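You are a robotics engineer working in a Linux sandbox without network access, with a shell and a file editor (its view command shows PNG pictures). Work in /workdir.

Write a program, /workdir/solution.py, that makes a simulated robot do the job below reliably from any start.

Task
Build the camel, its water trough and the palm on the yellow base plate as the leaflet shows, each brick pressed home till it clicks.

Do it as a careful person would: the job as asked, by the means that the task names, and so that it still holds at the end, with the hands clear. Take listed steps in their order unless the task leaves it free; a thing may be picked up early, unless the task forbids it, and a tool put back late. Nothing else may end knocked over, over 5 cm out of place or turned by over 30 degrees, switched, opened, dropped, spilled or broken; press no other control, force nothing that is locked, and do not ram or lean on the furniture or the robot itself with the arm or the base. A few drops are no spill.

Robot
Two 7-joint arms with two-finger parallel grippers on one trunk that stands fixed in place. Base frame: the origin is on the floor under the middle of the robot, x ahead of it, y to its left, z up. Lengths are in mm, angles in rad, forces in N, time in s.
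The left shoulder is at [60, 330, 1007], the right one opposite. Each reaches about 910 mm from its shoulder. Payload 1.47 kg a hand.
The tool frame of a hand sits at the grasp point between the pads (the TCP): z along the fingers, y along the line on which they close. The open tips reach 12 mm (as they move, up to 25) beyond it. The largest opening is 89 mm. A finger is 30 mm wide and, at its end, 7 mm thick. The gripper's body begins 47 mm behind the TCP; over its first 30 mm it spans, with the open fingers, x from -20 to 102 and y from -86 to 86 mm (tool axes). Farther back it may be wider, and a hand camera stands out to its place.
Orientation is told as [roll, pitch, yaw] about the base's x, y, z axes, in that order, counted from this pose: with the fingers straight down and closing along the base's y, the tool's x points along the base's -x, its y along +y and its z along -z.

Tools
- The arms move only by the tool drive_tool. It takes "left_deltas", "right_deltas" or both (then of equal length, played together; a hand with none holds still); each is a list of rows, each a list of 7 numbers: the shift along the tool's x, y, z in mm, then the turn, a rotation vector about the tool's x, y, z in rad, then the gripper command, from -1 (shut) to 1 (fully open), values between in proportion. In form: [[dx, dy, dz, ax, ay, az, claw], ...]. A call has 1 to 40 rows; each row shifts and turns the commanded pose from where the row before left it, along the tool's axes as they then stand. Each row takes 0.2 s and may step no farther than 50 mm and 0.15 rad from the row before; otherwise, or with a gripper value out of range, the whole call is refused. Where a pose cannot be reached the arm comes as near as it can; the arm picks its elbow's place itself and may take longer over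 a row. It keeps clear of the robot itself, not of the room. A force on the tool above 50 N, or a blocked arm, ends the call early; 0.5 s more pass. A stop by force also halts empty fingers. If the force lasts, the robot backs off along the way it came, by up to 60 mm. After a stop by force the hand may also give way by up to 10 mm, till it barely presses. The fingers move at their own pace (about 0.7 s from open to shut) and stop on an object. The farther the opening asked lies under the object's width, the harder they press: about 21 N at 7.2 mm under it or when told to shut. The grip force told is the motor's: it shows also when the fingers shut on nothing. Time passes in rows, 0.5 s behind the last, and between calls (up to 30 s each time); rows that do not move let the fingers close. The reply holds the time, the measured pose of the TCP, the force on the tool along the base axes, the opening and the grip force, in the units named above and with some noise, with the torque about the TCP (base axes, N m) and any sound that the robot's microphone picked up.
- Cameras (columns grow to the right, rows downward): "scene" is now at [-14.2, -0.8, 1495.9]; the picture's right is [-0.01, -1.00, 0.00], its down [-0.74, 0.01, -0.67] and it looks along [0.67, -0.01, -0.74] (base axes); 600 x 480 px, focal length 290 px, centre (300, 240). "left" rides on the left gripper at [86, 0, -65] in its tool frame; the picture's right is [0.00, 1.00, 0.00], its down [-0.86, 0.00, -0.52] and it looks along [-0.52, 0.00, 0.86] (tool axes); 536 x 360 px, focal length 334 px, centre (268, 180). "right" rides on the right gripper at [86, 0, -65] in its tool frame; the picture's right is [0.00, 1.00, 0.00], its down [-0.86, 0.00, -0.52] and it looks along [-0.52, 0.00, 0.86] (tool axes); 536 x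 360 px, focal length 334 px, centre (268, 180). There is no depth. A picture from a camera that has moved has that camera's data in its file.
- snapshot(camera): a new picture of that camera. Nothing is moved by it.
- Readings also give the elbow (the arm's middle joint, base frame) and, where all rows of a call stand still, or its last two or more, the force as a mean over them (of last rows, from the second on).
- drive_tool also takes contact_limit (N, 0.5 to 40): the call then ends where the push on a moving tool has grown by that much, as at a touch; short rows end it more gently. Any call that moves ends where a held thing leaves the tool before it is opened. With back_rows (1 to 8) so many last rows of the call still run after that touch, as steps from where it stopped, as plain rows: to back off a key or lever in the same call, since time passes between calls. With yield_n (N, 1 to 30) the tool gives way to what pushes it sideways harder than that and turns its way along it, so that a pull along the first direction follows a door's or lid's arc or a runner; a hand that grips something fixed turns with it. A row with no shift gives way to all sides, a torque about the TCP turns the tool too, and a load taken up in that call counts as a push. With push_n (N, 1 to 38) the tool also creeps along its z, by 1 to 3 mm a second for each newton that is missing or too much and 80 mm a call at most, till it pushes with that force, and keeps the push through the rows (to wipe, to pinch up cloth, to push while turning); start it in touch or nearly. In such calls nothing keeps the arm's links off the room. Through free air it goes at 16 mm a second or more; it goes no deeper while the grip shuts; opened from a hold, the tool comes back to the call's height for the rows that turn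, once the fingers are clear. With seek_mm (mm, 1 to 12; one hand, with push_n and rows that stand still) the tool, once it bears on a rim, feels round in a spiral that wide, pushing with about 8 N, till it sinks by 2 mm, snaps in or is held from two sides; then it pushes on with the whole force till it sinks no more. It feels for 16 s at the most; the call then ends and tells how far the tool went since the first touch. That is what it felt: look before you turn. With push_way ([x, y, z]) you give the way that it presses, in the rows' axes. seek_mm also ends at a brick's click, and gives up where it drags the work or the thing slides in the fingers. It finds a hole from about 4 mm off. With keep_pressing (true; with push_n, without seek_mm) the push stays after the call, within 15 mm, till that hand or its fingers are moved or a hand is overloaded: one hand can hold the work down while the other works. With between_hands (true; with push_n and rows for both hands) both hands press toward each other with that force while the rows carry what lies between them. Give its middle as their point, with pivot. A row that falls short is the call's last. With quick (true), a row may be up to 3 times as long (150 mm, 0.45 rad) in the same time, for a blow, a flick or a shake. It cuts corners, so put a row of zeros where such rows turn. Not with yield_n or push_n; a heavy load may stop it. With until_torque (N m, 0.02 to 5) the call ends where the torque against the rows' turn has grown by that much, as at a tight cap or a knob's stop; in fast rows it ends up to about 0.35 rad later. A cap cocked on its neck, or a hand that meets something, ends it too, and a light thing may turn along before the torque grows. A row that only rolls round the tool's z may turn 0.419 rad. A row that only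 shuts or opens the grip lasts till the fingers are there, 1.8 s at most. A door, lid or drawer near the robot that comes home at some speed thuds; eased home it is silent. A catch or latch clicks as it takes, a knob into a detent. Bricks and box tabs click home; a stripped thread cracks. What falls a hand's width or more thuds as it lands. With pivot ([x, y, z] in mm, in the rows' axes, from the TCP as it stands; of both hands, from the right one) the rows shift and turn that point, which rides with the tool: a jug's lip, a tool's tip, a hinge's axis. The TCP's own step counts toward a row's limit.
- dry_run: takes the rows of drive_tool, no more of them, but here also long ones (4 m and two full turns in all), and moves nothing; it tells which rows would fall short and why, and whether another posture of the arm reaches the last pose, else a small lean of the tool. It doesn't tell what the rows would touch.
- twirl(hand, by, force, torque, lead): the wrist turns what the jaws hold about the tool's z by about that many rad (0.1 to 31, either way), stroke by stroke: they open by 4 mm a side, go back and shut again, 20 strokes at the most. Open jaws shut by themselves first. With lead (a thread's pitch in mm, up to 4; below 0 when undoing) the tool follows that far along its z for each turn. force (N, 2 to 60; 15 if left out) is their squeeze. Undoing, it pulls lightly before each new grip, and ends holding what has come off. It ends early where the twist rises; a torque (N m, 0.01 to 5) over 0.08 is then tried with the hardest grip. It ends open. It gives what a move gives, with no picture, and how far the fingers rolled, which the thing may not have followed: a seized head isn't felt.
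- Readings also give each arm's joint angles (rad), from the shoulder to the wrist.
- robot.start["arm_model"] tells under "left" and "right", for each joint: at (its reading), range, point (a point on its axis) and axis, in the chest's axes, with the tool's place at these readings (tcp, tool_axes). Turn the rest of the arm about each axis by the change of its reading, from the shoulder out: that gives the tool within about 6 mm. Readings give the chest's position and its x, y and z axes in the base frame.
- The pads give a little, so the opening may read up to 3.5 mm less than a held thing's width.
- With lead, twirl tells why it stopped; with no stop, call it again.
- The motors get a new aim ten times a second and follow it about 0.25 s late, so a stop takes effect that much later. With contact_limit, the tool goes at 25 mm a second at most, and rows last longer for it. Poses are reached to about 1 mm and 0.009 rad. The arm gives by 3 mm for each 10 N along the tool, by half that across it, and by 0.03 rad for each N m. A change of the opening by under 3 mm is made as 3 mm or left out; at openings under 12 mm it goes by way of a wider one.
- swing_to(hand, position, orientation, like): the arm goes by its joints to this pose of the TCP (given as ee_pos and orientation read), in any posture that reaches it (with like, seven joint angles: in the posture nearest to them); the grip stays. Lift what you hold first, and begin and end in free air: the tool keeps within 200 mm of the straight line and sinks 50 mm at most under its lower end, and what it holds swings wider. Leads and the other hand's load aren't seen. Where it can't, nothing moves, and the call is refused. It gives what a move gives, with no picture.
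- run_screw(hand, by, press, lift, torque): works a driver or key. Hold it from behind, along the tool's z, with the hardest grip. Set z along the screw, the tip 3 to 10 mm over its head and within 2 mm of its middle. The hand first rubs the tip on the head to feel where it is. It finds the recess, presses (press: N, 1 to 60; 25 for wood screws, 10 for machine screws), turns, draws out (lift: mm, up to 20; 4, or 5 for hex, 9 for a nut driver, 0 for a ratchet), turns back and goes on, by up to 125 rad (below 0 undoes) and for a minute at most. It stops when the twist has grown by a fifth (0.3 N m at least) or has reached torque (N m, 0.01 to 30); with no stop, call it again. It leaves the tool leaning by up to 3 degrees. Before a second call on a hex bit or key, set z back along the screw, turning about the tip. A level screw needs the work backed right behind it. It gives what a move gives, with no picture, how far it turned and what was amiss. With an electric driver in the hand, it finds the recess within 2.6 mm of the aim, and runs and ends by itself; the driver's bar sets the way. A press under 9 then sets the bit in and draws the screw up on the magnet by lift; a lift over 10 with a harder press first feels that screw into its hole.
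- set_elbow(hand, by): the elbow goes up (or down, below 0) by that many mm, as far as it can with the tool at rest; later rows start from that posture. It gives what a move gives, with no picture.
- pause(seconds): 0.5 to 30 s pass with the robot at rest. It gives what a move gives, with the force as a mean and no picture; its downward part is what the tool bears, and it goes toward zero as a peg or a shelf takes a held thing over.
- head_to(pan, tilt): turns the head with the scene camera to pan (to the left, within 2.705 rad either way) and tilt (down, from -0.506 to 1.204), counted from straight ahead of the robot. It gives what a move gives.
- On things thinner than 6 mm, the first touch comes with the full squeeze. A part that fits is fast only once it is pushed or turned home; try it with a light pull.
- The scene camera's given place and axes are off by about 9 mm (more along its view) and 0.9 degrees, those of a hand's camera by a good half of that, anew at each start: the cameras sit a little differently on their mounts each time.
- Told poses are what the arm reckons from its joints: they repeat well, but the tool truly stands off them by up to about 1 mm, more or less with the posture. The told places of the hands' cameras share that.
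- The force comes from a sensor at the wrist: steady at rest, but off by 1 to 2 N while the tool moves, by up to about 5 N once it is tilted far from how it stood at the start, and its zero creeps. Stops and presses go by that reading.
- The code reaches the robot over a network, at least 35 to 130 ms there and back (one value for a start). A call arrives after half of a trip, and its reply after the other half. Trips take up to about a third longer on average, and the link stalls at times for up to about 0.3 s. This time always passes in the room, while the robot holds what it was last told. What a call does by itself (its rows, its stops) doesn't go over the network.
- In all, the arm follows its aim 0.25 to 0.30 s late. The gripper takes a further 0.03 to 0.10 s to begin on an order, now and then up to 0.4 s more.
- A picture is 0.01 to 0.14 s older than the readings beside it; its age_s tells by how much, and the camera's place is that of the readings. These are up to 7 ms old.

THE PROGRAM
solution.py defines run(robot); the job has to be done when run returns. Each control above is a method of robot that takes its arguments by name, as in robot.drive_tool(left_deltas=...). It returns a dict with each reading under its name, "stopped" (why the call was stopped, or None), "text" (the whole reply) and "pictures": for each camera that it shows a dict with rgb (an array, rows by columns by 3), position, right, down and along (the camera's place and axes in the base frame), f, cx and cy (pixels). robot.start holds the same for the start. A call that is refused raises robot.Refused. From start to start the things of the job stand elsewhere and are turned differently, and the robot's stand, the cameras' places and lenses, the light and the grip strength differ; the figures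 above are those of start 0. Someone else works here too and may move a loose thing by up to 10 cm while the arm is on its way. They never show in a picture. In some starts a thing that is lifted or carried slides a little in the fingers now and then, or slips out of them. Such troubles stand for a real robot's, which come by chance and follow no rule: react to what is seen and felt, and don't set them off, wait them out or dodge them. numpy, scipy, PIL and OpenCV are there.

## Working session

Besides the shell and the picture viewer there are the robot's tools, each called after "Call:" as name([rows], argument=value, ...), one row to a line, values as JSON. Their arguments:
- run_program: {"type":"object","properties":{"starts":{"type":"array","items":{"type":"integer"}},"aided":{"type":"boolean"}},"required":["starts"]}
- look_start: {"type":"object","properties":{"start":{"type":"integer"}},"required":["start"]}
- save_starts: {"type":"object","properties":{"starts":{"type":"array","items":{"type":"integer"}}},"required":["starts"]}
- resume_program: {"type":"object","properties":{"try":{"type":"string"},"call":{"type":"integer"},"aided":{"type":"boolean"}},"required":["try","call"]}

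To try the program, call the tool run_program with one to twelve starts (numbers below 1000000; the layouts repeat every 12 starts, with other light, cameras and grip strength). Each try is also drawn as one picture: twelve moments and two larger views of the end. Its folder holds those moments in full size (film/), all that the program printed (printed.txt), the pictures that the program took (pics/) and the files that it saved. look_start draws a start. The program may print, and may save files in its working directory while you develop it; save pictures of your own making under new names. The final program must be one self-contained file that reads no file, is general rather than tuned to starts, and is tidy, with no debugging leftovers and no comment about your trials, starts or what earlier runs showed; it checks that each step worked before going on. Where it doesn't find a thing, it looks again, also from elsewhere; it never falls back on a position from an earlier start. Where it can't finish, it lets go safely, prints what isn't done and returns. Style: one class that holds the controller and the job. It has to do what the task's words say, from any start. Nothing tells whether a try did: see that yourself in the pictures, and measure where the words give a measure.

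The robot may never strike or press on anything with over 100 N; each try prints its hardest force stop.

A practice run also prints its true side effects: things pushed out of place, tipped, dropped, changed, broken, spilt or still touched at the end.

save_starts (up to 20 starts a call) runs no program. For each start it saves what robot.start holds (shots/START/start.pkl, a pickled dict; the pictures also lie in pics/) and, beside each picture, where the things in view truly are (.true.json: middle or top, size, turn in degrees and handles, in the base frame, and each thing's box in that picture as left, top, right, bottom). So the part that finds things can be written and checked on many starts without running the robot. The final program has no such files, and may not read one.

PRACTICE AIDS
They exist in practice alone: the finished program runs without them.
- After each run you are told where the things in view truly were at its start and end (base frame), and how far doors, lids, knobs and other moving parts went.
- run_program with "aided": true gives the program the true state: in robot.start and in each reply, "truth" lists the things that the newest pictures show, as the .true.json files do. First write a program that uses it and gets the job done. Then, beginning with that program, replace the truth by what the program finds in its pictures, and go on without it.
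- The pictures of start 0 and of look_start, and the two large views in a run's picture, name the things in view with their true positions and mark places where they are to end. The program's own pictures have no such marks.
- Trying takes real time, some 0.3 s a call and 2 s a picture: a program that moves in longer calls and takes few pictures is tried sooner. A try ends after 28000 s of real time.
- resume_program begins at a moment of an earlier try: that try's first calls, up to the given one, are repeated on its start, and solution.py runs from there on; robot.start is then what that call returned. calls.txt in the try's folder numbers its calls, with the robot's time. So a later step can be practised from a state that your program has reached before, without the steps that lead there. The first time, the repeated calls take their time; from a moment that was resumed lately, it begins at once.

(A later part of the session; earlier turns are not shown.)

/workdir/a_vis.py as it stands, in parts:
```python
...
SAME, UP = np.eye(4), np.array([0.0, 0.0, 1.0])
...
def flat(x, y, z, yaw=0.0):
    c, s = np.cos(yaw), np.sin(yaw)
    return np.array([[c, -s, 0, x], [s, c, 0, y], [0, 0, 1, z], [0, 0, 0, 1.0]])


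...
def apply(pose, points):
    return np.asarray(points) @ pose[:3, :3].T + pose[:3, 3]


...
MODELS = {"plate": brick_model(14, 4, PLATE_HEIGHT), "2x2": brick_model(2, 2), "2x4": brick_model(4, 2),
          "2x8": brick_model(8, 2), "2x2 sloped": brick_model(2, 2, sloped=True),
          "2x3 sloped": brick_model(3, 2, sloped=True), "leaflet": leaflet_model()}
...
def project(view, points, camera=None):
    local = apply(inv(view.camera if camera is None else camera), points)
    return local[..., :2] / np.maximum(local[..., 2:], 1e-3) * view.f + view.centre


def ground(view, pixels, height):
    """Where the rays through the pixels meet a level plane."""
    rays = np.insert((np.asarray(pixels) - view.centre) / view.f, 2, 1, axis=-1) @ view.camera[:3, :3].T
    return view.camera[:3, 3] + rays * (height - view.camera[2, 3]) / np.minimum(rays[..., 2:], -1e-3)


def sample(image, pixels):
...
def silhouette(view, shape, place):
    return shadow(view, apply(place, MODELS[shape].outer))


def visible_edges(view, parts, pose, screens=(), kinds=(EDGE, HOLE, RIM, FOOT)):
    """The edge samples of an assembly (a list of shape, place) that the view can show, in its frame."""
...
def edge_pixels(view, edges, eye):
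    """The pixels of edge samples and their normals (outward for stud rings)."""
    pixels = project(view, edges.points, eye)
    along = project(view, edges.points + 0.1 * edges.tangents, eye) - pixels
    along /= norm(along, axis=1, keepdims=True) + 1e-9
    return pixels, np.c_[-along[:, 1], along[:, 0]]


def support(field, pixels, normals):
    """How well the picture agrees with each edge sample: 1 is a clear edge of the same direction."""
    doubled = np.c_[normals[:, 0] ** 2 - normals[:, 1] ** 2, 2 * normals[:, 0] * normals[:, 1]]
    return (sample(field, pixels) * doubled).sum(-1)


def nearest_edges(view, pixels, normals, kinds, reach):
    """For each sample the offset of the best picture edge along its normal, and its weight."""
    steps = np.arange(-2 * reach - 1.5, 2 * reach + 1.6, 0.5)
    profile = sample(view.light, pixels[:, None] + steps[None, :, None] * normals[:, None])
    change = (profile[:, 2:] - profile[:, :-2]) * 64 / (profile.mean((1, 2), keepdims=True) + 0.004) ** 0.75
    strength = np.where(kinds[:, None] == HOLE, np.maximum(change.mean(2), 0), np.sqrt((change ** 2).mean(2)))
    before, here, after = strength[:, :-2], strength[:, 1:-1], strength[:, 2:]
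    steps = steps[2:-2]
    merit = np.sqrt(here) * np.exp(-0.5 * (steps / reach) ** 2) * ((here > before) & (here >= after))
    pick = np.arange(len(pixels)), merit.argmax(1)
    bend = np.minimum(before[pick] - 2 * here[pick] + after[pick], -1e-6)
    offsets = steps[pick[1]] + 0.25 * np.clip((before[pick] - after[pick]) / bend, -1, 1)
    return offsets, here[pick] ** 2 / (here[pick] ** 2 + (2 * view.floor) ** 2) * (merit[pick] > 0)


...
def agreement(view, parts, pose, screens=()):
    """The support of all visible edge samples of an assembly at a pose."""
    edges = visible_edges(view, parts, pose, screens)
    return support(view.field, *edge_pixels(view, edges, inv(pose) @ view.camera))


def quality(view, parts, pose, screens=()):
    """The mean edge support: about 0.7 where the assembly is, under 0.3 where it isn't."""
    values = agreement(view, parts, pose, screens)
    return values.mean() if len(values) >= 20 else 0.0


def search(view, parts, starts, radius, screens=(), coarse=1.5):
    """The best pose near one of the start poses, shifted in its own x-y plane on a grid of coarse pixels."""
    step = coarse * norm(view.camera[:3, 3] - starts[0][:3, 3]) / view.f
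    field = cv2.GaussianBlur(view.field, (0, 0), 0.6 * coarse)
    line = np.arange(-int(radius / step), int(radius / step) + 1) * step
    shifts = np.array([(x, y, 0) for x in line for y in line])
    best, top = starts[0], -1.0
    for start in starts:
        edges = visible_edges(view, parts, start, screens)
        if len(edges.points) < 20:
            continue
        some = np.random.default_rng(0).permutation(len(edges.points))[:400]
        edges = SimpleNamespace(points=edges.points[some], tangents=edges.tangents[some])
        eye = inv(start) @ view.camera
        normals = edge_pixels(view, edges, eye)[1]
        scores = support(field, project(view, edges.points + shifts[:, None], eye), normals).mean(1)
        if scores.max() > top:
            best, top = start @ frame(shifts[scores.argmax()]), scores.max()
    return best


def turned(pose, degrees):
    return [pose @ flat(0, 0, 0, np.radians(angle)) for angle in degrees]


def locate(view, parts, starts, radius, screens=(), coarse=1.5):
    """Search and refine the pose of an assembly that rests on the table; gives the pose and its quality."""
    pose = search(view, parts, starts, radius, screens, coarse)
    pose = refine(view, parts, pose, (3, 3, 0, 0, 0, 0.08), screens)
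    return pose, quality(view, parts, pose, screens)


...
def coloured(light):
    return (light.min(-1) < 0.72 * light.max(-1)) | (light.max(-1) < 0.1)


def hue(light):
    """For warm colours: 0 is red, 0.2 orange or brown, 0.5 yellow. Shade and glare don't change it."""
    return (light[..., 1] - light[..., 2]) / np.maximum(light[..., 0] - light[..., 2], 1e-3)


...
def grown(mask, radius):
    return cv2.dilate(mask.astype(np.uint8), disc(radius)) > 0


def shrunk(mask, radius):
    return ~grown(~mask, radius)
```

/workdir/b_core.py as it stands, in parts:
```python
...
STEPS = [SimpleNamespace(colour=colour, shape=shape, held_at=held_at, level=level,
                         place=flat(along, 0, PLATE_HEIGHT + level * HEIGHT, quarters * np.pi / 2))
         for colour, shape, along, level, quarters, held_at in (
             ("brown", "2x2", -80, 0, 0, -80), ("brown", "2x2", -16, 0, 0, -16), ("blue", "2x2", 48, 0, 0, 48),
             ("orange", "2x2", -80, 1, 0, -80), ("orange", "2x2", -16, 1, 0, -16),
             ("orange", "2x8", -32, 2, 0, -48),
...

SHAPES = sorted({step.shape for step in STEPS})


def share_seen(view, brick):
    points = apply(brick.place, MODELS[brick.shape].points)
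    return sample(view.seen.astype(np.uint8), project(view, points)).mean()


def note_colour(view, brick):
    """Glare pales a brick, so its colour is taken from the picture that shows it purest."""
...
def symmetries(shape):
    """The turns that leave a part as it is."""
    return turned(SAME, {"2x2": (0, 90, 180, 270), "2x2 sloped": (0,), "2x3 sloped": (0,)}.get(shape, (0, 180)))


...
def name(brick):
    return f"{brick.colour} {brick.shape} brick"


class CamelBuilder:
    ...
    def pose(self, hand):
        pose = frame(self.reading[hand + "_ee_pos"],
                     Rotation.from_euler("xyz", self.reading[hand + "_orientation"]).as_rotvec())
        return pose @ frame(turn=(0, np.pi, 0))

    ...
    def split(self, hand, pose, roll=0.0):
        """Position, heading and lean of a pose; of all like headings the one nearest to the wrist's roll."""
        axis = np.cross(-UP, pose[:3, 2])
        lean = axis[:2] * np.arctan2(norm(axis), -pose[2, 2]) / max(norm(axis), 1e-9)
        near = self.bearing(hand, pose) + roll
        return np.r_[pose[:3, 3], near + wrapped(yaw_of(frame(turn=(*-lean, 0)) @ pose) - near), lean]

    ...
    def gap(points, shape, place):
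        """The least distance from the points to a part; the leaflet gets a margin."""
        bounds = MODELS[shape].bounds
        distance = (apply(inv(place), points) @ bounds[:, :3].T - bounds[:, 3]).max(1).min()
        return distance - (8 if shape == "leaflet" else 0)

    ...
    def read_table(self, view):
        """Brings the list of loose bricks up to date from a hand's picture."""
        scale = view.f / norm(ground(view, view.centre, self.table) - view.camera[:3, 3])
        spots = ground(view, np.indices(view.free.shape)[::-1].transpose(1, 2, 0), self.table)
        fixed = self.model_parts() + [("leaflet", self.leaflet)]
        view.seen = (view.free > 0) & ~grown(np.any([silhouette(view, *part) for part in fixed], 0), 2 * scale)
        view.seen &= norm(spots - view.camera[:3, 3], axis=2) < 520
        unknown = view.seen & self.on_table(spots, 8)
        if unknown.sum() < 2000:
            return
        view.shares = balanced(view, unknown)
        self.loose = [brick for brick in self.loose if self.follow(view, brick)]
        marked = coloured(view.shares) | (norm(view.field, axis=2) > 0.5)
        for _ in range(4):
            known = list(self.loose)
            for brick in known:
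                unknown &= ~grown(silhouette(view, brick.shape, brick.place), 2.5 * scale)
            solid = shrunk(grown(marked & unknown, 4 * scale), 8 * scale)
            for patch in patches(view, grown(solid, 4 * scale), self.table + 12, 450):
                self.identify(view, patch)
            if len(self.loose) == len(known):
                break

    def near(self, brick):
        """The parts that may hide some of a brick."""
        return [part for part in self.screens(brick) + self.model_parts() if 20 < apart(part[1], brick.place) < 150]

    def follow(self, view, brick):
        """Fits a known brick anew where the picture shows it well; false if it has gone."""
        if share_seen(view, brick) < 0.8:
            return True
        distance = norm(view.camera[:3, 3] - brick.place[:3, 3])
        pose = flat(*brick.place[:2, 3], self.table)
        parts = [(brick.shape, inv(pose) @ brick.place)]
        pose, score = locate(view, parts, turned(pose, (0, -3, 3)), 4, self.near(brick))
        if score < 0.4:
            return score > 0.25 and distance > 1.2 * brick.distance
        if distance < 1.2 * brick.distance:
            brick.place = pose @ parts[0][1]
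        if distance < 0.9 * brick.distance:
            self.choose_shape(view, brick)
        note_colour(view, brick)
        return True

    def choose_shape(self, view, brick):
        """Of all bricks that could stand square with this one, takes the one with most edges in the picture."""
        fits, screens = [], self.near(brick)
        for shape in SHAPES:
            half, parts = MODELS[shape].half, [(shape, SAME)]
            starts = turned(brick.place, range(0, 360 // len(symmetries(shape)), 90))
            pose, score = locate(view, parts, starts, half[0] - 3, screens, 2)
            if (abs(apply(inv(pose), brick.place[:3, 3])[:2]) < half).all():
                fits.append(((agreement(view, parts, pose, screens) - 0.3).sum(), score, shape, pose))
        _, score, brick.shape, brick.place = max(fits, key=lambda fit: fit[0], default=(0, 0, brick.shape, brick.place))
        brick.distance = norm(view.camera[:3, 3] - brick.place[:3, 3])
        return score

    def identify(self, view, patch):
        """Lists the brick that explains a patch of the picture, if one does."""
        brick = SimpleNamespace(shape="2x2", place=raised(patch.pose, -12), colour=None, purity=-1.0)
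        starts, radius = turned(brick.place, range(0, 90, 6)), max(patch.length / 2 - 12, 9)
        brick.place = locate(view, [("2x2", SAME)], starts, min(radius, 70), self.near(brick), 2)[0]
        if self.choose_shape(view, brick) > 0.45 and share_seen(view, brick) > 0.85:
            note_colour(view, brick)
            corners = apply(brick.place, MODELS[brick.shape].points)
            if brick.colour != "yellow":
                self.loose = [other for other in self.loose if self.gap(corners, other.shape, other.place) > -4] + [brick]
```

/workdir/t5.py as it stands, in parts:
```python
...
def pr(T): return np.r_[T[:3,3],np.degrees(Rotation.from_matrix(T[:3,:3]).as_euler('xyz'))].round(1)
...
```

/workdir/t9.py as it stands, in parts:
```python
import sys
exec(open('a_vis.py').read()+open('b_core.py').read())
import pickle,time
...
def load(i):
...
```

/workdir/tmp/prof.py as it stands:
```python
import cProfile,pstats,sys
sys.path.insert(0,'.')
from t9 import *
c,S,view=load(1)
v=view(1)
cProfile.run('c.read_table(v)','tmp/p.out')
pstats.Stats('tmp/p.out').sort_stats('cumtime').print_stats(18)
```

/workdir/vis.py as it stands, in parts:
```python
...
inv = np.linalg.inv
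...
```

View /workdir/tmp/m.png

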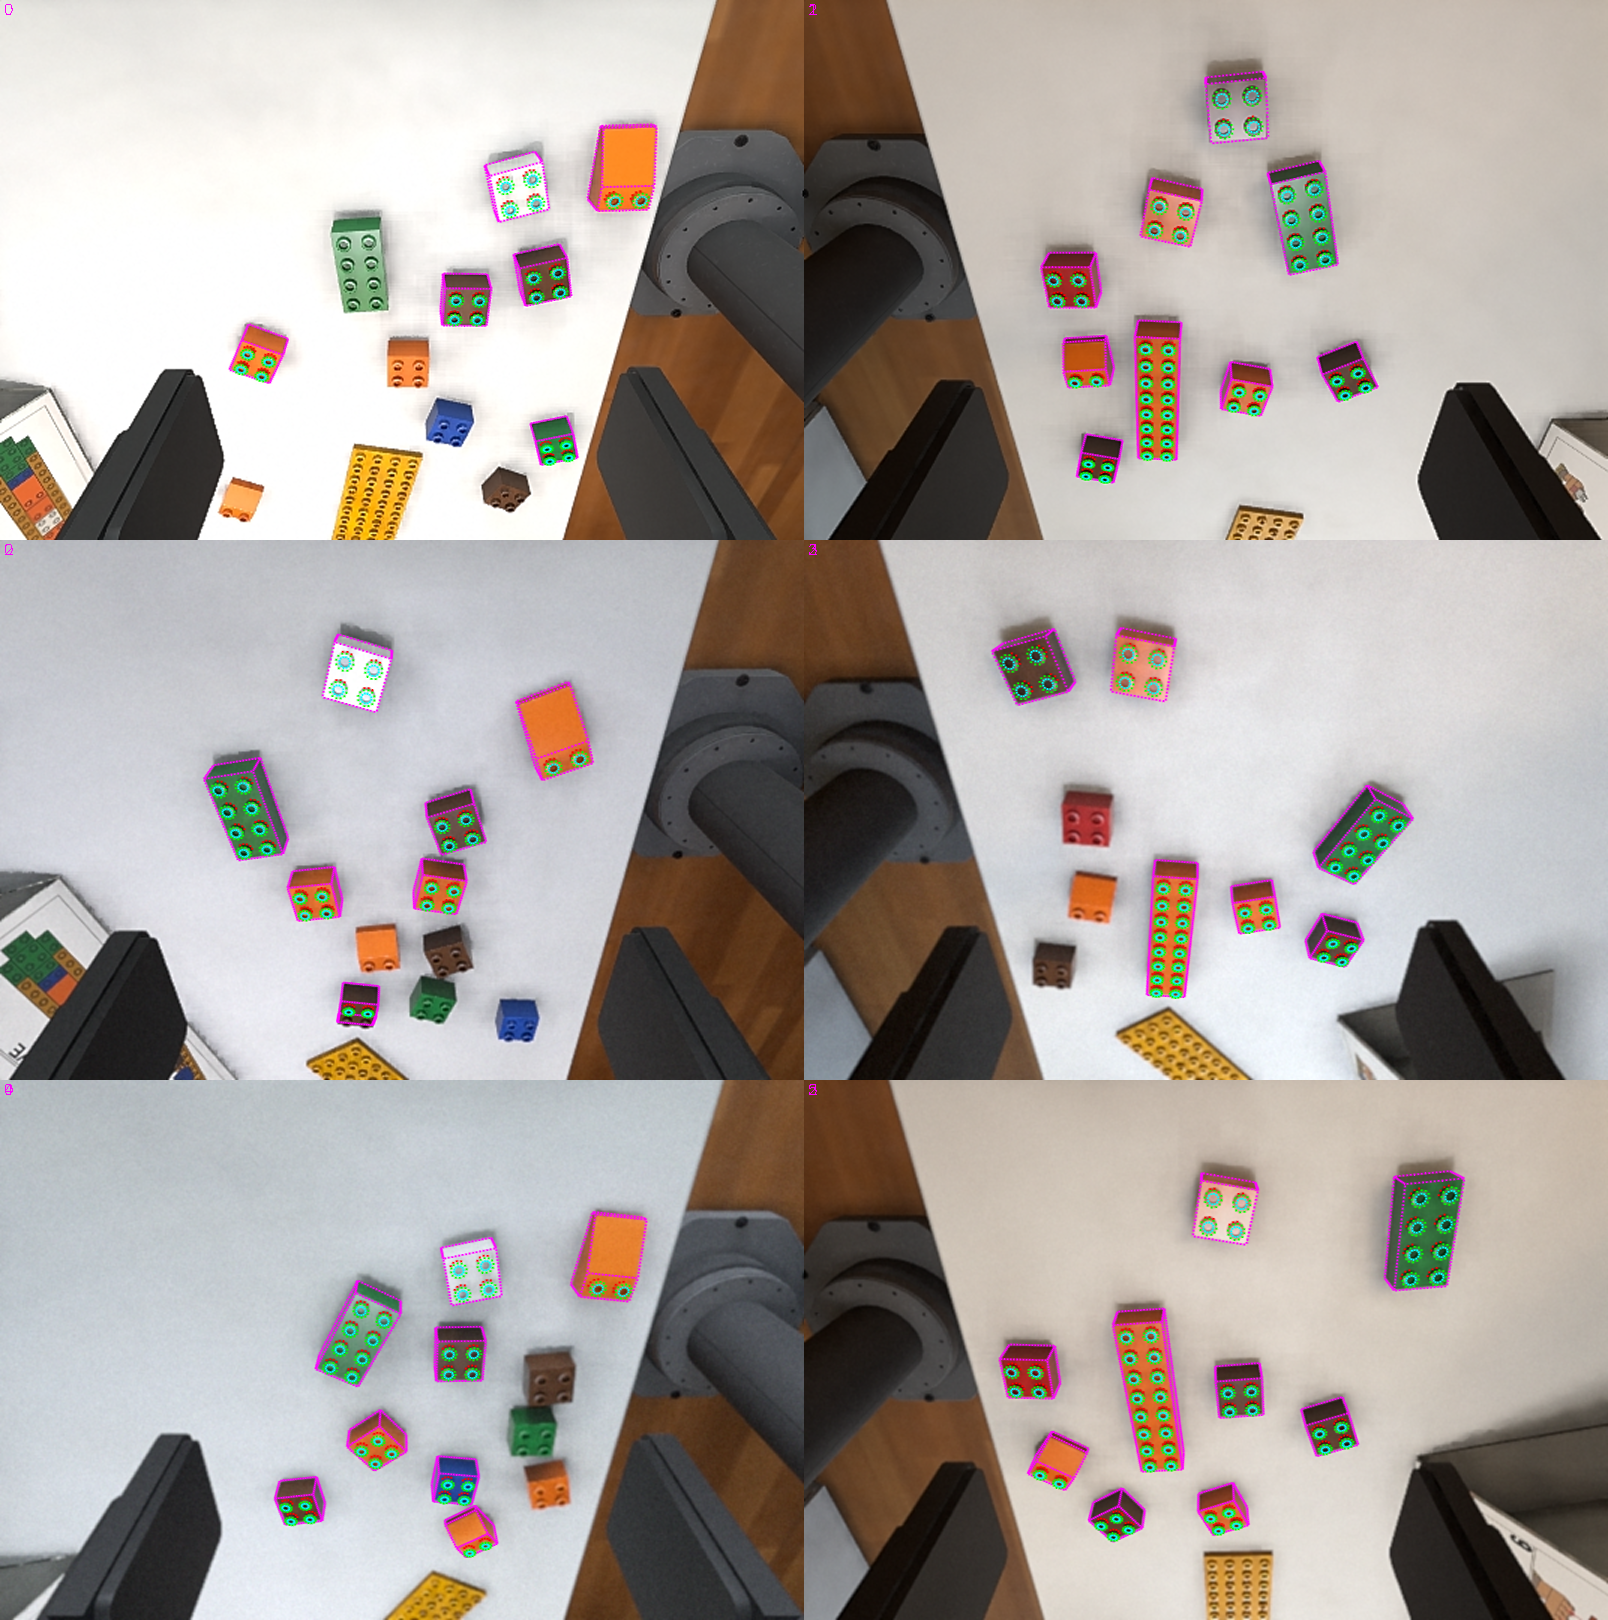

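```bash
cd /workdir && python - <<'EOF'
s=open('a_vis.py').read()
old=s[s.index("        some = np.random.default_rng(0).permutation(len(edges.points))[:400]"):s.index("        if scores.max() > top:")]
new='''        some = np.random.default_rng(0).permutation(len(edges.points))[:max(160, 40 * int(len(edges.points) ** 0.3))]
        edges = SimpleNamespace(points=edges.points[some], tangents=edges.tangents[some])
        eye = inv(start) @ view.camera
        lens = np.array([[view.f, 0, view.centre[0]], [0, view.f, view.centre[1]], [0, 0, 1]])
        points, moves = np.float32(lens @ apply(inv(eye), edges.points).T), np.float32(lens @ (shifts @ eye[:3, :3]).T)
        u, v, depth = moves[:, :, None] + points[:, None]
        seen = cv2.remap(field, u / depth, v / depth, cv2.INTER_LINEAR).reshape(len(shifts), -1)
        scores = seen @ np.float32(doubled(edge_pixels(view, edges, eye)[1])).ravel() / len(some)
'''
s=s.replace(old,new)
old=s[s.index("def support(field"):s.index("def nearest_edges")]
s=s.replace(old,'''def doubled(normals):
    """Directions at twice their angle, as the field of edges holds them: opposite ones are then alike."""
    return np.c_[normals[:, 0] ** 2 - normals[:, 1] ** 2, 2 * normals[:, 0] * normals[:, 1]]


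''')
s=s.replace('''    """The support of all visible edge samples of an assembly at a pose."""
    edges = visible_edges(view, parts, pose, screens)
    return support(view.field, *edge_pixels(view, edges, inv(pose) @ view.camera))''','''    """How well the picture agrees with each visible edge sample: 1 is a clear edge of the same direction."""
    pixels, normals = edge_pixels(view, visible_edges(view, parts, pose, screens), inv(pose) @ view.camera)
    return (sample(view.field, pixels) * doubled(normals)).sum(-1)''')
s=s.replace('"""The mean edge support: about','"""The mean agreement: about')
s=s.replace("shifts = np.array([(x, y, 0) for x in line for y in line])","shifts = np.c_[np.repeat(line, len(line)), np.tile(line, len(line)), np.zeros(len(line) ** 2)]")
open('a_vis.py','w').write(s)

s=open('b_core.py').read()
old=s[s.index("        marked = coloured(view.shares) | (norm"):s.index("    def near(self, brick):")]
s=s.replace(old,'''        marked = coloured(view.shares) | (norm(view.field, axis=2) > 0.5)
        marked = shrunk(grown(marked & unknown, 4 * scale), 4 * scale)
        for _ in range(30):
            for brick in self.loose:
                marked &= ~grown(silhouette(view, brick.shape, brick.place), 2 * scale)
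            depth = cv2.distanceTransform(marked.astype(np.uint8), cv2.DIST_L2, 5) * ranges / view.f
            pixel = np.unravel_index(depth.argmax(), depth.shape)
            if depth[pixel] < 8.5:
                break
            spot = ground(view, pixel[::-1], self.table + 12)
            self.identify(view, flat(*spot[:2], self.table))
            marked &= norm(spots - spots[pixel], axis=2) > 12

''')
s=s.replace("        view.seen &= norm(spots - view.camera[:3, 3], axis=2) < 520\n","        ranges = norm(spots - view.camera[:3, 3], axis=2)\n        view.seen &= ranges < 520\n")
old=s[s.index("    def identify(self, view, patch):"):s.index("        if self.choose_shape(view, brick) > 0.45")]
s=s.replace(old,'''    def identify(self, view, spot):
        """Lists the brick that stands at a spot, if one does."""
        brick = SimpleNamespace(shape="2x2", place=spot, colour=None, purity=-1.0)
        brick.place = locate(view, [("2x2", SAME)], turned(spot, range(0, 90, 6)), 14, self.near(brick), 2)[0]
''')
open('b_core.py','w').write(s)
EOF
python tmp/prof.py | tail -24 | cut -c1-110 | head -14
(python t9.py "range(0,6)" > tmp/o1.txt 2>&1 &) ; python t9.py "range(6,12)" > tmp/o2.txt 2>&1; sleep 10; cat tmp/o1.txt tmp/o2.txt
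```

```text
   Ordered by: cumulative time
   List reduced from 216 to 18 due to restriction <18>

   ncalls  tottime  percall  cumtime  percall filename:lineno(function)
        1    0.000    0.000    6.876    6.876 {built-in method builtins.exec}
        1    0.000    0.000    6.876    6.876 <string>:1(<module>)
        1    0.087    0.087    6.876    6.876 <string>:837(read_table)
       15    0.001    0.000    6.362    0.424 <string>:897(identify)
       90    0.014    0.000    6.011    0.067 <string>:320(locate)
       15    0.003    0.000    4.842    0.323 <string>:884(choose_shape)
       90    0.837    0.009    3.348    0.037 <string>:292(search)
      667    0.231    0.000    2.305    0.003 <string>:208(visible_edges)
       90    0.201    0.002    2.251    0.025 <string>:256(refine)
     2182    0.498    0.000    1.447    0.001 <string>:131(behind_part)
0 20 missing {} extra {} 15.2 [2.4, 2.8, 3.0, 3.0]
1 20 missing {} extra {} 19.7 [1.8, 1.9, 2.1, 2.3]
2 20 missing {} extra {} 21.6 [1.4, 1.4, 1.4, 1.5]
3 20 missing {} extra {} 17.3 [2.1, 2.1, 2.2, 2.4]
4 20 missing {'brown 2x2 brick': 1} extra {'red 2x2 brick': 1} 16.6 [1.4, 1.5, 1.6, 1.8]
5 20 missing {} extra {} 17.1 [1.5, 1.5, 1.5, 1.6]
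6 20 missing {'green 2x2 brick': 1} extra {'green 2x8 brick': 1} 16.2 [1.6, 1.6, 1.7, 1.8]
7 20 missing {} extra {} 19.6 [1.1, 1.2, 1.2, 1.5]
8 20 missing {} extra {} 19.7 [1.3, 1.3, 1.5, 1.8]
9 20 missing {} extra {} 18.8 [1.4, 1.5, 1.7, 1.8]
10 20 missing {'brown 2x2 brick': 1} extra {'white 2x2 brick': 1} 17.7 [1.7, 2.0, 2.5, 3.2]
11 20 missing {} extra {} 15.0 [1.9, 2.1, 2.1, 2.3]
```

```bash
cd /workdir && python - <<'EOF'
s=open('b_core.py').read()
old=s[s.index("        fits, screens = [], self.near(brick)\n        for shape in SHAPES:"):s.index("        brick.distance = norm(view.camera[:3, 3] - brick.place[:3, 3])\n        return score")]
s=s.replace(old,'''        fits, screens = [], self.near(brick)
        for shape in SHAPES:
            half, parts = MODELS[shape].half, [(shape, SAME)]
            starts = turned(brick.place, range(0, 360 // len(symmetries(shape)), 90))
            pose, score = locate(view, parts, starts, half[0] - 3, screens, 2)
            if (abs(apply(inv(pose), brick.place[:3, 3])[:2]) < half).all():
                fits.append((score, len(agreement(view, parts, pose, screens)), shape, pose))
        if not fits:
            return 0.0
        level = 0.62 * max(fit[0] for fit in fits)
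        score, _, brick.shape, brick.place = max(fits, key=lambda fit: (fit[0] - level) * fit[1])
''')
open('b_core.py','w').write(s)
EOF
cat > t10.py <<'EOF'
from t9 import *
out=[]
for i in eval(sys.argv[1]):
    c,S,view=load(i); V={k:view(k) for k in (1,2,3,4,5,6,7,8,9,10,11,12,13,14)}
    for k in (1,2,8,9,3,10,4,5,6,7,11,12,13,14): c.read_table(V[k])
    want=Counter(name(s) for s in STEPS); got=Counter(name(b) for b in c.loose)
    print(i,len(c.loose),'missing',dict(want-got),'extra',dict(got-want),flush=True)
    for b in c.loose:
        for k,v in V.items():
            if hasattr(v,'shares') and share_seen(v,b)>0.85:
                out.append((i,k,b.colour,b.shape,b.place,v.shares[shrunk(silhouette(v,b.shape,b.place),2)&v.seen]))
pickle.dump(out,open(sys.argv[2],'wb'))
EOF
(python t10.py "range(0,6)" tmp/c1.pkl > tmp/o1.txt 2>&1 &) ; python t10.py "range(6,12)" tmp/c2.pkl > tmp/o2.txt 2>&1; sleep 20; cat tmp/o1.txt tmp/o2.txt
```

```text
0 20 missing {} extra {}
1 20 missing {'brown 2x2 brick': 1} extra {'brown 2x3 sloped brick': 1}
2 20 missing {} extra {}
3 20 missing {} extra {}
4 20 missing {'brown 2x2 brick': 1} extra {'red 2x2 brick': 1}
5 20 missing {} extra {}
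6 20 missing {'green 2x2 brick': 1} extra {'green 2x8 brick': 1}
7 20 missing {} extra {}
8 20 missing {} extra {}
9 20 missing {} extra {}
10 20 missing {'brown 2x2 brick': 1} extra {'white 2x2 brick': 1}
11 20 missing {'orange 2x2 sloped brick': 1} extra {'orange 2x2 brick': 1}
```

```bash
cd /workdir && cat > tmp/cs.py <<'EOF'
import sys; sys.path.insert(0,'.')
from t9 import *
D=pickle.load(open('tmp/c1.pkl','rb'))+pickle.load(open('tmp/c2.pkl','rb'))
from collections import defaultdict
G=defaultdict(list)
for i,k,col,sh,pl,L in D:
    if len(L)<30: continue
    p=np.ptp(L,axis=1)/(L.max(1)+.02); t=L[p>=np.percentile(p,70)]; ch=np.median(t-t.min(1,keepdims=True),0)
    G[col].append((i,k,p.mean(),np.percentile(p,85),hue(ch),np.percentile(np.ptp(L,axis=1),75),np.percentile(L.max(1),10),np.percentile(p,97),*pl[:2,3]))
for col,r in G.items():
    r=np.array(r); print(col,len(r))
    for j,n in enumerate('mean p85 hue chroma75 dark10 p97'.split()): print('   ',n,np.percentile(r[:,2+j],(0,1,5,50,95,99,100)).round(3))
for col in ('red','white'):
    for r in G[col]:
        if r[0] in (4,10): print(col,np.round(r,2))
c,S,view=load(6); v=view(1); c.read_table(v); print([(name(b),pr(b.place)) for b in c.loose if b.shape=='2x8'])
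EOF
python tmp/cs.py
```

```text
orange 214
    mean [0.38 0.53 0.62 0.88 0.93 0.95 0.95]
    p85 [0.6  0.68 0.75 0.94 0.97 0.97 0.97]
    hue [0.15 0.15 0.17 0.21 0.26 0.28 0.36]
    chroma75 [0.38 0.51 0.61 0.9  1.27 1.43 1.47]
    dark10 [0.17 0.18 0.21 0.39 0.77 1.07 1.27]
    p97 [0.73 0.79 0.82 0.95 0.97 0.97 0.98]
green 49
    mean [0.32 0.33 0.42 0.64 0.75 0.77 0.78]
    p85 [0.44 0.47 0.55 0.76 0.84 0.84 0.85]
    hue [ 54.67  65.55 106.38 184.83 215.86 239.56 256.49]
    chroma75 [0.06 0.08 0.12 0.23 0.27 0.29 0.31]
    dark10 [0.03 0.05 0.07 0.14 0.23 0.29 0.3 ]
    p97 [0.58 0.59 0.66 0.78 0.86 0.86 0.86]
brown 167
    mean [0.18 0.19 0.33 0.52 0.6  0.63 0.68]
    p85 [0.25 0.32 0.44 0.65 0.73 0.75 0.77]
    hue [0.01 0.2  0.24 0.28 0.31 0.33 0.35]
    chroma75 [0.02 0.04 0.07 0.12 0.19 0.24 0.29]
    dark10 [0.01 0.02 0.04 0.08 0.15 0.18 0.21]
    p97 [0.37 0.41 0.5  0.68 0.76 0.77 0.78]
blue 43
    mean [0.59 0.6  0.63 0.76 0.84 0.86 0.87]
    p85 [0.71 0.71 0.74 0.88 0.9  0.91 0.91]
    hue [-404.55 -400.64 -393.96 -362.34 -100.63  -77.86  -73.63]
    chroma75 [0.08 0.09 0.12 0.42 0.48 0.48 0.48]
    dark10 [0.02 0.03 0.04 0.16 0.32 0.37 0.38]
    p97 [0.78 0.78 0.79 0.89 0.91 0.92 0.92]
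white 14
    mean [0.02 0.02 0.02 0.05 0.11 0.14 0.15]
    p85 [0.03 0.03 0.03 0.07 0.19 0.2  0.2 ]
    hue [-123.42 -110.52  -58.94    0.66    4.55   10.07   11.45]
    chroma75 [0.02 0.02 0.03 0.05 0.14 0.15 0.15]
    dark10 [0.26 0.26 0.26 0.64 0.83 0.85 0.85]
    p97 [0.04 0.04 0.04 0.09 0.28 0.35 0.36]
red 13
    mean [0.14 0.17 0.27 0.82 0.85 0.86 0.86]
    p85 [0.23 0.27 0.41 0.9  0.92 0.92 0.92]
    hue [-0.05 -0.05 -0.04  0.    0.03  0.06  0.06]
    chroma75 [0.07 0.11 0.26 0.52 0.58 0.61 0.62]
    dark10 [0.12 0.12 0.14 0.21 0.3  0.36 0.38]
    p97 [0.39 0.42 0.54 0.91 0.92 0.93 0.93]
red [  4.     8.     0.83   0.9    0.     0.52   0.2    0.9  588.41 337.47]
red [  4.     8.     0.14   0.23   0.06   0.07   0.21   0.39 695.74 450.56]
red [ 10.     8.     0.84   0.91   0.     0.53   0.25   0.92 549.34 332.56]
white [   4.      1.      0.03    0.06    0.68    0.04    0.66    0.09  609.47 -402.29]
white [  10.      1.      0.05    0.08    0.79    0.05    0.57    0.11  594.1  -394.72]
white [  10.      8.      0.15    0.18 -123.42    0.15    0.26    0.36  674.49  425.52]
[]
```

View /workdir/tmp/s6.png

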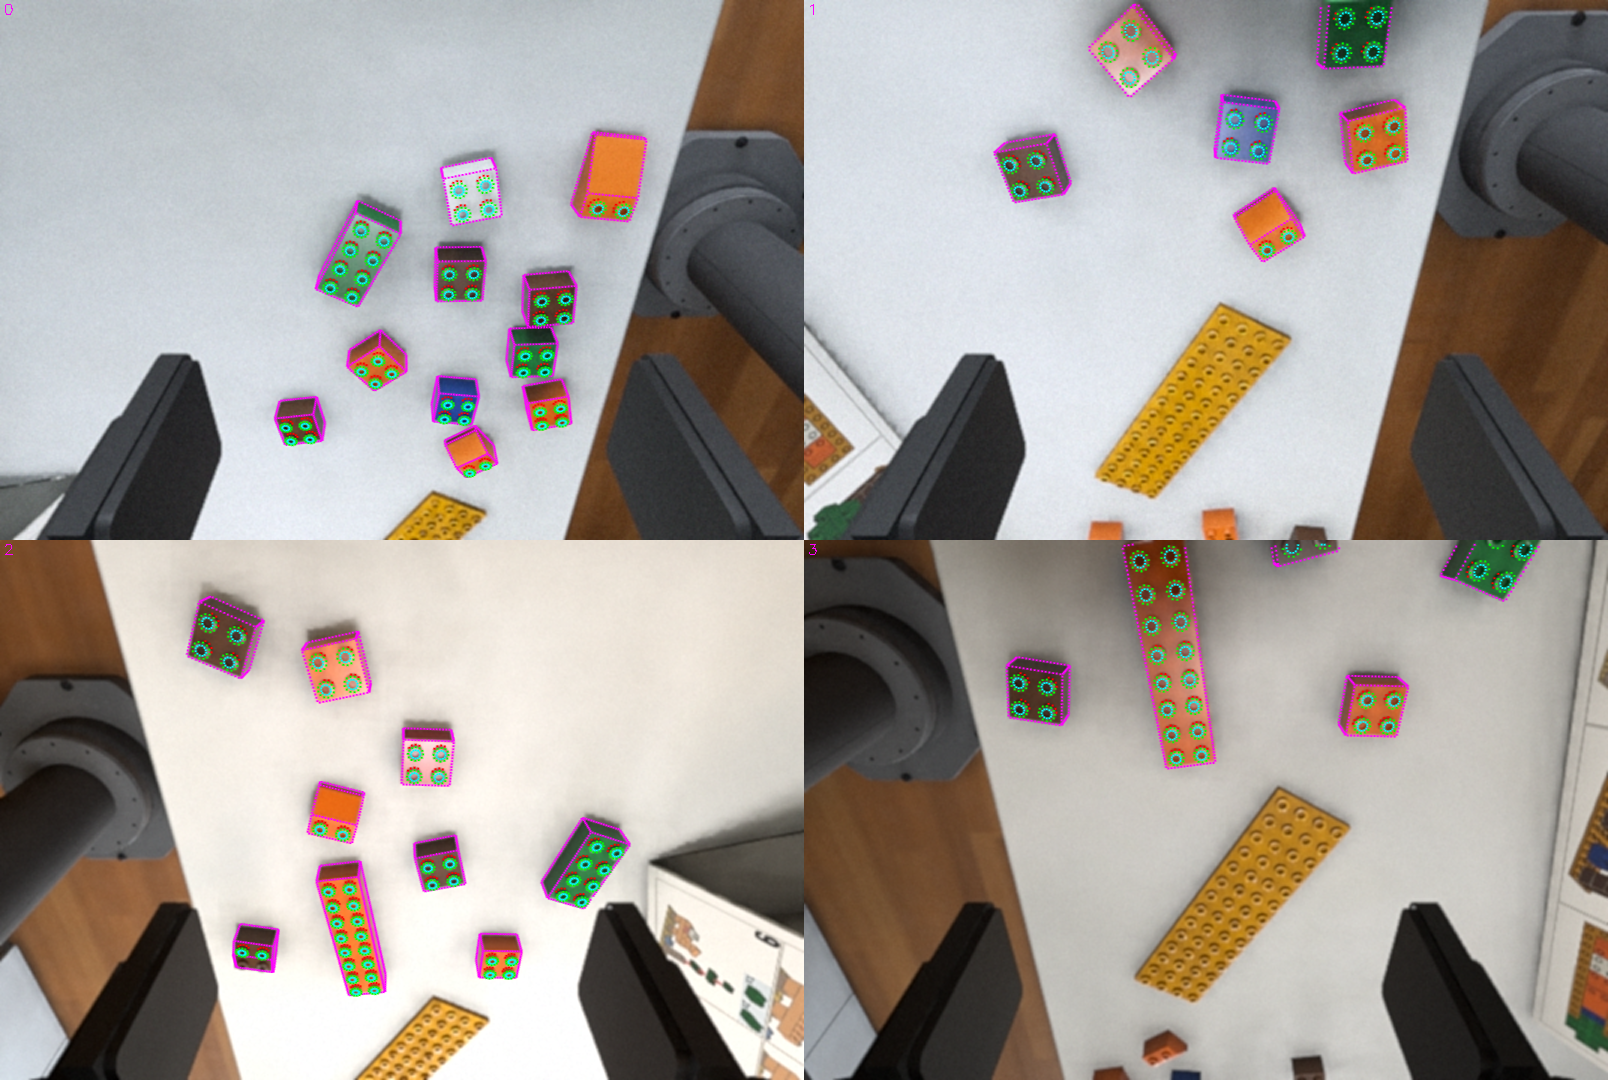

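```bash
cd /workdir && python - <<'EOF'
s=open('b_core.py').read()
i=s.index("    def follow(self, view, brick):")
s=s[:i]+'''    def follow(self, view, brick):
        """Fits a known brick anew where the picture shows it well; false if it has gone."""
        if share_seen(view, brick.shape, brick.place) < 0.8:
            return True
        distance, colour = norm(view.camera[:3, 3] - brick.place[:3, 3]), brick.colour
        pose = flat(*brick.place[:2, 3], self.table)
        parts = [(brick.shape, inv(pose) @ brick.place)]
        pose, score = locate(view, parts, turned(pose, (0, -3, 3)), 4, self.near(brick))
        if score < 0.4:
            return score > 0.25 and distance > 1.2 * brick.distance
        if distance < 1.2 * brick.distance:
            brick.place = pose @ parts[0][1]
        note_colour(view, brick)
        if distance < 0.9 * brick.distance or brick.colour != colour:
            self.choose_shape(view, brick)
        return True

    def choose_shape(self, view, brick):
        """Of the bricks of its colour that could stand there, takes the one with most edges in the picture."""
        fits, screens = [], self.near(brick)
        for shape in sorted({step.shape for step in STEPS if step.colour == brick.colour}):
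            half, parts = MODELS[shape].half, [(shape, SAME)]
            starts = turned(brick.place, range(0, 360 // len(symmetries(shape)), 90))
            pose, score = locate(view, parts, starts, half[0] - 3, screens, 2)
            if (abs(apply(inv(pose), brick.place[:3, 3])[:2]) < half).all():
                fits.append((score, len(agreement(view, parts, pose, screens)), shape, pose))
        if not fits:
            return False
        level = 0.62 * max(fit[0] for fit in fits)
        score, _, shape, pose = max(fits, key=lambda fit: (fit[0] - level) * fit[1])
        if score < 0.45 or share_seen(view, shape, pose) < 0.9:
            return False
        brick.shape, brick.place, brick.distance = shape, pose, norm(view.camera[:3, 3] - pose[:3, 3])
        return True

    def identify(self, view, spot):
        """Lists the brick that stands at a spot, if one does."""
        brick = SimpleNamespace(shape="2x2", place=spot, colour=None, purity=-1.0)
        brick.place = locate(view, [("2x2", SAME)], turned(spot, range(0, 90, 6)), 14, self.near(brick), 2)[0]
        note_colour(view, brick)
        if self.choose_shape(view, brick):
            points = apply(brick.place, MODELS[brick.shape].points)
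            self.loose = [other for other in self.loose if self.gap(points, other.shape, other.place) > -4] + [brick]
'''
s=s.replace('''SHAPES = sorted({step.shape for step in STEPS})


def share_seen(view, brick):
    points = apply(brick.place, MODELS[brick.shape].points)
    return sample(view.seen.astype(np.uint8), project(view, points)).mean()''','''def share_seen(view, shape, place):
    return sample(view.seen.astype(np.uint8), project(view, apply(place, MODELS[shape].points))).mean()''')
open('b_core.py','w').write(s)
EOF
sed -i 's/share_seen(v,b)/share_seen(v,b.shape,b.place)/' t10.py
sed -i 's/    for k in (1,2,8,9,3,10,4,5,6,7,11,12,13,14): c.read_table(V\[k\])/    for k in (1,2,8,9,3,10,4,5,6,7,11,12,13,14):\n        old={id(b):name(b) for b in c.loose}; keep=list(c.loose); c.read_table(V[k]); ch=[(old[id(b)],name(b),pr(b.place)[:2]) for b in c.loose if id(b) in old and old[id(b)]!=name(b)]; gone=[(name(b),pr(b.place)[:2]) for b in keep if not any(b is o for o in c.loose)]\n        if ch or gone: print("  view",k,ch,"gone",gone)/' t10.py
(python t10.py "range(0,6)" tmp/c1.pkl > tmp/o1.txt 2>&1 &) ; time python t10.py "range(6,12)" tmp/c2.pkl > tmp/o2.txt 2>&1; sleep 15; cat tmp/o1.txt tmp/o2.txt
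```

```text
  view 2 [('orange 2x3 sloped brick', 'orange 2x2 brick', array([ 659.9, -198.2]))] gone []
0 20 missing {} extra {}
  view 9 [] gone [('orange 2x2 sloped brick', array([573.4, 232.4]))]
1 20 missing {} extra {}
2 20 missing {} extra {}
3 20 missing {} extra {}
4 20 missing {'brown 2x2 brick': 1} extra {'red 2x2 brick': 1}
5 20 missing {} extra {}
6 20 missing {} extra {}
  view 2 [('orange 2x2 sloped brick', 'orange 2x2 brick', array([ 711.6, -142.1]))] gone []
7 20 missing {} extra {}
8 20 missing {} extra {}
9 20 missing {} extra {}
10 20 missing {'brown 2x2 brick': 1} extra {'white 2x2 brick': 1}
  view 9 [('orange 2x3 sloped brick', 'orange 2x2 brick', array([705.6, 172.5]))] gone []
11 20 missing {} extra {}
real	1m23.269s
user	1m19.783s
sys	0m2.477s
```

```bash
cd /workdir
cat e5.py | head -90; ls runs; head -c 5000 runs/007*/printed.txt
```

```text
def run(robot):
    c=C(robot); h='right'; d=np.radians; I=np.eye(4); plate=[('plate',I)]
    c.mount[h]=frame((3.848,-0.042,3.999),(-0.001,-0.007,-0.004)); P=flat(600.2,39.8,740,d(-89.9))
    parts=list(plate); b=[('2x2',I)]
    jobs=[((586,-197,-76),48,0,(0,0,0),'step'),((660,-197,-83),96,0,(1.5,0,0),'seek'),((598,-106,-89),96,1,(0,1.5,0),'seek'),((546,-322,-83),96,2,(0,0,0),'step'),
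          ((632,-339,-82),96,3,(-1,-1,0),'seek'),((690,-311,-87),96,4,(0,0,0),'seek'),((637,-399,-102),96,5,(1,1,0),'seek')]
    for (x,y,yaw),col,lev,(ox,oy,oa),how in jobs:
        B=flat(x,y,740,d(yaw)); G=tool(0,0,33 if lev==0 else 29,0); z0=40+19.2*lev
        c.go(h,frame((0,0,z0))@B@G,w=44); c.go(h,frame((0,0,40))@B@G); v=c.look(h,'pre'); B,_=search(v,b,B,4,[0]); B=refine(v,b,B,[3,3,0,0,0,.05]); print('brick',pr(B),quality(v,b,B))
        c.go(h,B@G); c.still(h,3,w=0); H=inv(c.pose(h))@B; c.go(h,frame((0,0,z0))@B@G)
        T=flat(col,0,6.4+19.2*lev)
        c.go(h,frame((0,0,33))@P@T@inv(H)); c.go(h,frame((0,0,12))@P@T@inv(H))
        v=c.look(h,'hover'); Bh=refine(v,b,v.tool@H,[3,1,3,.01,.05,.01]); H=inv(v.tool)@Bh
        P,_=search(v,parts,P,5,d([-1,0,1]),[('2x2',Bh)])
        P=refine(v,parts,P,[3,3,0,0,0,.03],[('2x2',Bh)]); print('held',pr(H@DOWN),quality(v,b,Bh),'plate',pr(P),quality(v,parts,P,[('2x2',Bh)]))
        W=P@T@flat(ox,oy,0,d(oa))@inv(H)
        def rep(tag): L=c.last; print('  ',tag,L['clock'],pr(inv(P@T)@c.pose(h)@H),L[h+'_force'],L.get('heard',''))
        c.go(h,frame((0,0,6))@W); rep('want %s'%((ox,oy,oa),))
        if how=='step':
            for dz in np.arange(4,-16,-1.5):
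                c.go(h,frame((-0.3*min(0,dz-1)*-0.83,-0.3*min(0,dz-1)*-0.55,dz))@W,step=3,hold=0); rep(dz)
                if 'heard' in c.last or c.last[h+'_force'][2]>21: break
        else:
            c.go(h,frame((0,0,4.5))@W,hold=0); rep('near')
            c.still(h,2,push_n=20,seek_mm=3); rep('seek'); print({k:v for k,v in c.last.items() if isinstance(v,str) and k!='text'}); c.sync(h)
        parts.append(('2x2',T))
        c.look(h,'pressed')
        c.still(h,2,w=44); rep('open'); c.sync(h); c.go(h,frame((0,0,45))@c.cmd[h]@frame(turn=Rotation.from_matrix((inv(c.cmd[h])@W)[:3,:3]).as_rotvec()))
        v=c.look(h,'after'); P,_=search(v,parts,P,8,d([-2,0,2])); P=refine(v,parts,P,[3,3,0,0,0,.03]); print('after',pr(P),quality(v,parts,P),pr(inv(P@T)@refine(v,b,P@T,[3,3,3,.03,.03,.03])))
002_start0
003_start0
004_start0
005_start0
006_start1
006_start2
007_start0
008_start0
008_start1
008_start10
008_start11
008_start2
008_start3
008_start4
008_start5
008_start6
008_start7
008_start8
008_start9
brick [ 586.94 -199.21  740.      0.      0.    -76.12] (np.float64(0.7777075522406096), 206)
held [-0.25  0.03 32.47 -0.19 -0.29  0.31] (np.float64(0.7331785635205383), 152) plate [600.28  39.68 740.     0.     0.   -89.9 ] (np.float64(0.80965982406595), 600)
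   want (0, 0, 0) 44.1 [-0.24 -0.16  5.83 -0.21 -0.18 -0.14] [-0.2, -0.1, 0.2] 
   4.0 44.9 [-0.44 -0.16  3.83 -0.21 -0.18 -0.14] [-0.3, -0.4, 0.6] 
   2.5 45.8 [-0.64  0.01  3.63 -0.09 -0.18 -0.14] [-0.5, -0.3, 2.1] 
   1.0 46.6 [-0.74  0.31  3.43 -0.09 -0.18 -0.14] [-1.6, -0.9, 5.2] 
   -0.5 47.5 [-0.73  0.27  3.33  0.02 -0.01 -0.14] [-0.6, 0.0, 6.4] 
   -2.0 48.3 [-0.73  0.57  3.13  0.02 -0.01 -0.14] [-1.5, -0.4, 7.8] 
   -3.5 49.2 [-0.73  0.67  3.03  0.19 -0.01 -0.14] [-1.2, -0.7, 10.1] 
   -5.0 50.0 [-0.73  0.67  2.83  0.19 -0.01 -0.14] [-2.1, -1.2, 11.7] 
   -6.5 50.9 [-0.76  0.67  2.73  0.36  0.22 -0.14] [-0.7, -0.2, 12.3] 
   -8.0 51.7 [-0.76  0.67  0.23  0.36  0.22 -0.14] [0.1, 0.4, 11.5] click
   open 53.9 [-0.4   0.47  0.13  0.36  0.11 -0.14] [0.1, -0.1, 0.3] 
after [600.93  40.52 740.     0.     0.   -90.07] (np.float64(0.7876648368872659), 1086) [ 0.18 -0.06 -0.17 -0.07  0.51  0.14]
brick [ 660.24 -198.74  740.      0.      0.    -82.85] (np.float64(0.799715324073797), 206)
held [ 1.2   0.05 24.98 -0.74 -0.06  0.22] (np.float64(0.7269327889552946), 134) plate [600.83  40.29 740.     0.     0.   -90.07] (np.float64(0.8023504278067717), 548)
   want (1.5, 0, 0) 67.4 [ 1.34 -1.93  4.23 -0.06  0.05  0.59] [-3.5, 0.1, 11.6] 
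   near 68.2 [ 1.34 -1.73  4.23 -0.06  0.05  0.47] [-4.0, 0.2, 13.0] 
   seek 85.1 [ 3.71  1.07  4.33 -0.12  0.34 -0.27] [-0.1, 2.1, 8.1] 
{}
   open 86.9 [ 4.26  0.74  4.33 -0.18  0.23 -0.21] [-0.2, 0.4, 0.4] 
after [603.74  36.42 740.     0.     0.   -88.76] (np.float64(0.5469271858287162), 846) [-2.08  0.74  0.94 -0.25  0.17 -0.72]
brick [ 598.59 -107.3   740.      0.      0.    -89.49] (np.float64(0.7630564080171091), 206)
held [ 1.36 -0.01 23.9  -0.32  2.58  0.72] (np.float64(0.7293627874348069), 134) plate [603.8   36.53 740.     0.     0.   -88.8 ] (np.float64(0.6956584462568678), 669)
   want (0, 1.5, 0) 99.1 [0.99 1.77 8.77 0.17 0.29 0.58] [-2.8, -1.0, 12.0] 
   near 99.9 [0.97 1.97 8.67 0.17 0.35 0.58] [-4.1, -1.7, 15.4] 
   seek 116.8 [ 4.15  1.8   8.47  0.63 -0.11 -0.31] [2.0, 0.1, 8.2] 
{}
   open 118.6 [ 4.4   1.6   8.47  0.63  0.01 -0.43] [-0.2, -0.1, 0.4] 
after [608.74  32.88 740.     0.     0.   -88.22] (np.float64(0.5134383181896118), 878) [-0.7  -1.25  1.83  0.14 -0.69 -0.51]
brick [ 546.59 -323.85  740.      0.      0.    -83.31] (np.float64(0.7815742143589254), 206)
held [ 4.36 -0.03 21.63 -0.64  2.1   0.63] (np.float64(0.7095266678793736), 126) plate [608.7   32.68 740.     0.     0.   -88.17] (np.float64(0.6137125516957612), 778)
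   want (0, 0, 0) 132.6 [-3.82 -1.26 14.88 -0.27  0.71  1.17] [-5.6, -0.5, 20.5] 
   4.0 133.5 [-3.66 -0.66 14.37 -0.26  0.6   1.11] [-6.8, -2.0, 23.4] 
   open 135.7 [-3.52 -0.71 14.36 -0.15  0.48  1.  ] [-0.1, -0.1, 0.6] 
after [609.58  32.88 740.     0.     0.   -88.12] (np.float64(0.49211732000437974), 881) [ 1.23 -0.86  1.   -0.12 -0.56  1.34]
brick [ 632.85 -340.93  740.      0.      0.    -82.2 ] (np.float64(0.811173472515786), 203)
held [ 1.53 -1.29 25.93 -0.4  -2.53  0.3 ] (np.float64(0.1598680369755922), 135) plate [609.55  33.13 740.     0.     0.   -88.05] (np.float64(0.6021614425296273), 783)
   want (-1, -1, 0) 150.4 [ 2.44  3.36 10.75  0.22 -0.36 -0.36] [-3.0, -4.2, 27.2] 
   near 151.2 [ 2.29  3.46 10.56  0.22 -0.24 -0.24] [-3.4, -3.9, 28.7] 
 t 156.7 [613.2, -66.4, 836.4] [0.057, 0.042, -1.548] F [0.0, -0.3, 0.8] M [0.04, 0.03, 0.03] w 31.5 g 19.8 stopped in row 2 (right hand): it sank and bears again, or is held from two sides; the com {'the right tool went since the first touch': [-4.4, 1.2, -3.9], 'heard': 'click', 'stopped in row 2 (right hand)': 'it sank and bears again, or is held from two sides; the commanded pose is now the measured one'}
   seek 156.7 [ 0.98  0.49  6.53  3.65 -0.1  -1.08] [0.0, -0.3, 0.8] click
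{'stopped': 'stopped in row 2 (right hand): it sank and bears again, or is held from two sides; the commanded pose is now the measured one', 'heard': 'click', 'stopped in row 2 (right hand)': 'it sank and bears again, or is held from two sides; the commanded pose is now the measured one'}
   open 158.1 [ 0.7   1.    6.53  3.65 -0.1  -1.08] [-0.2, -0.2, 0.5] 
after [610.3   33.89 740.     0.     0.   -88.13] (np.float64(0.5009751912400782), 989) [-2.03  0.37  4.1   0.55 -0.97 -1.42]
brick [ 690.14 -313.31  740.      0.      0.    -87.05] (np.float64(0.8104764248704226), 206)
held [ 0.19 -0.09 28.2  -0.12  0.23  0.06] (np.float64(0.7730610506999085), 141) plate [610.4   33.97 740.     0.     0.   -88.12] (np.float64(0.569663295422808), 872)
   want (0, 0, 0) 173.0 [-1.81  2.91 17.1   0.52  0.51 -0.17] [-2.3, -0.8, 15.7] 
   near 173.9 [-1.55  3.65 17.1   0.64  0.63 -0.11] [-2.7, -0.8, 17.9] 
   seek 190.7 [-0.76  4.82 17.1   0.41  0.34  0.69] 
```

```bash
cd /workdir && ls runs/008_start0 runs/008_start0/pics | head -50; head -12 runs/008_start0/calls.txt | cut -c1-150; cat runs/008_start0/pics/$(ls runs/008_start0/pics | grep json | sed -n 5p); df -h . | tail -1; du -sh runs
```

```text
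runs/008_start0:
calls.txt
film
film.png
pics
printed.txt
shots.pkl
solution.py

runs/008_start0/pics:
000_left.json
000_left.png
000_right.json
000_right.png
000_scene.json
000_scene.png
005_scene.json
005_scene.png
007_right.json
007_right.png
009_right.json
009_right.png
012_right.json
012_right.png
014_right.json
014_right.png
017_right.json
017_right.png
019_right.json
019_right.png
022_right.json
022_right.png
026_left.json
026_left.png
028_left.json
028_left.png
031_left.json
031_left.png
033_left.json
033_left.png
036_left.json
036_left.png
038_left.json
038_left.png
041_left.json
041_left.png
1 3.2 s drive_tool
2 10.9 s drive_tool
3 12.0 s head_to
4 12.1 s snapshot
5 14.3 s drive_tool
6 14.3 s snapshot
7 16.3 s drive_tool
8 16.4 s snapshot
9 24.5 s drive_tool
10 24.6 s snapshot
11 26.5 s drive_tool
12 26.6 s snapshot
{"position": [680.4, -523.0, 1039.6], "right": [-1.0, 0.0059, 0.0027], "down": [0.0065, 0.8534, 0.5211], "along": [0.0008, 0.5211, -0.8535], "f": 333.9, "cx": 268.0, "cy": 180.0, "age_s": 0.118}/dev/vda        252G  1.9G   80G   3% /
316M	runs
```

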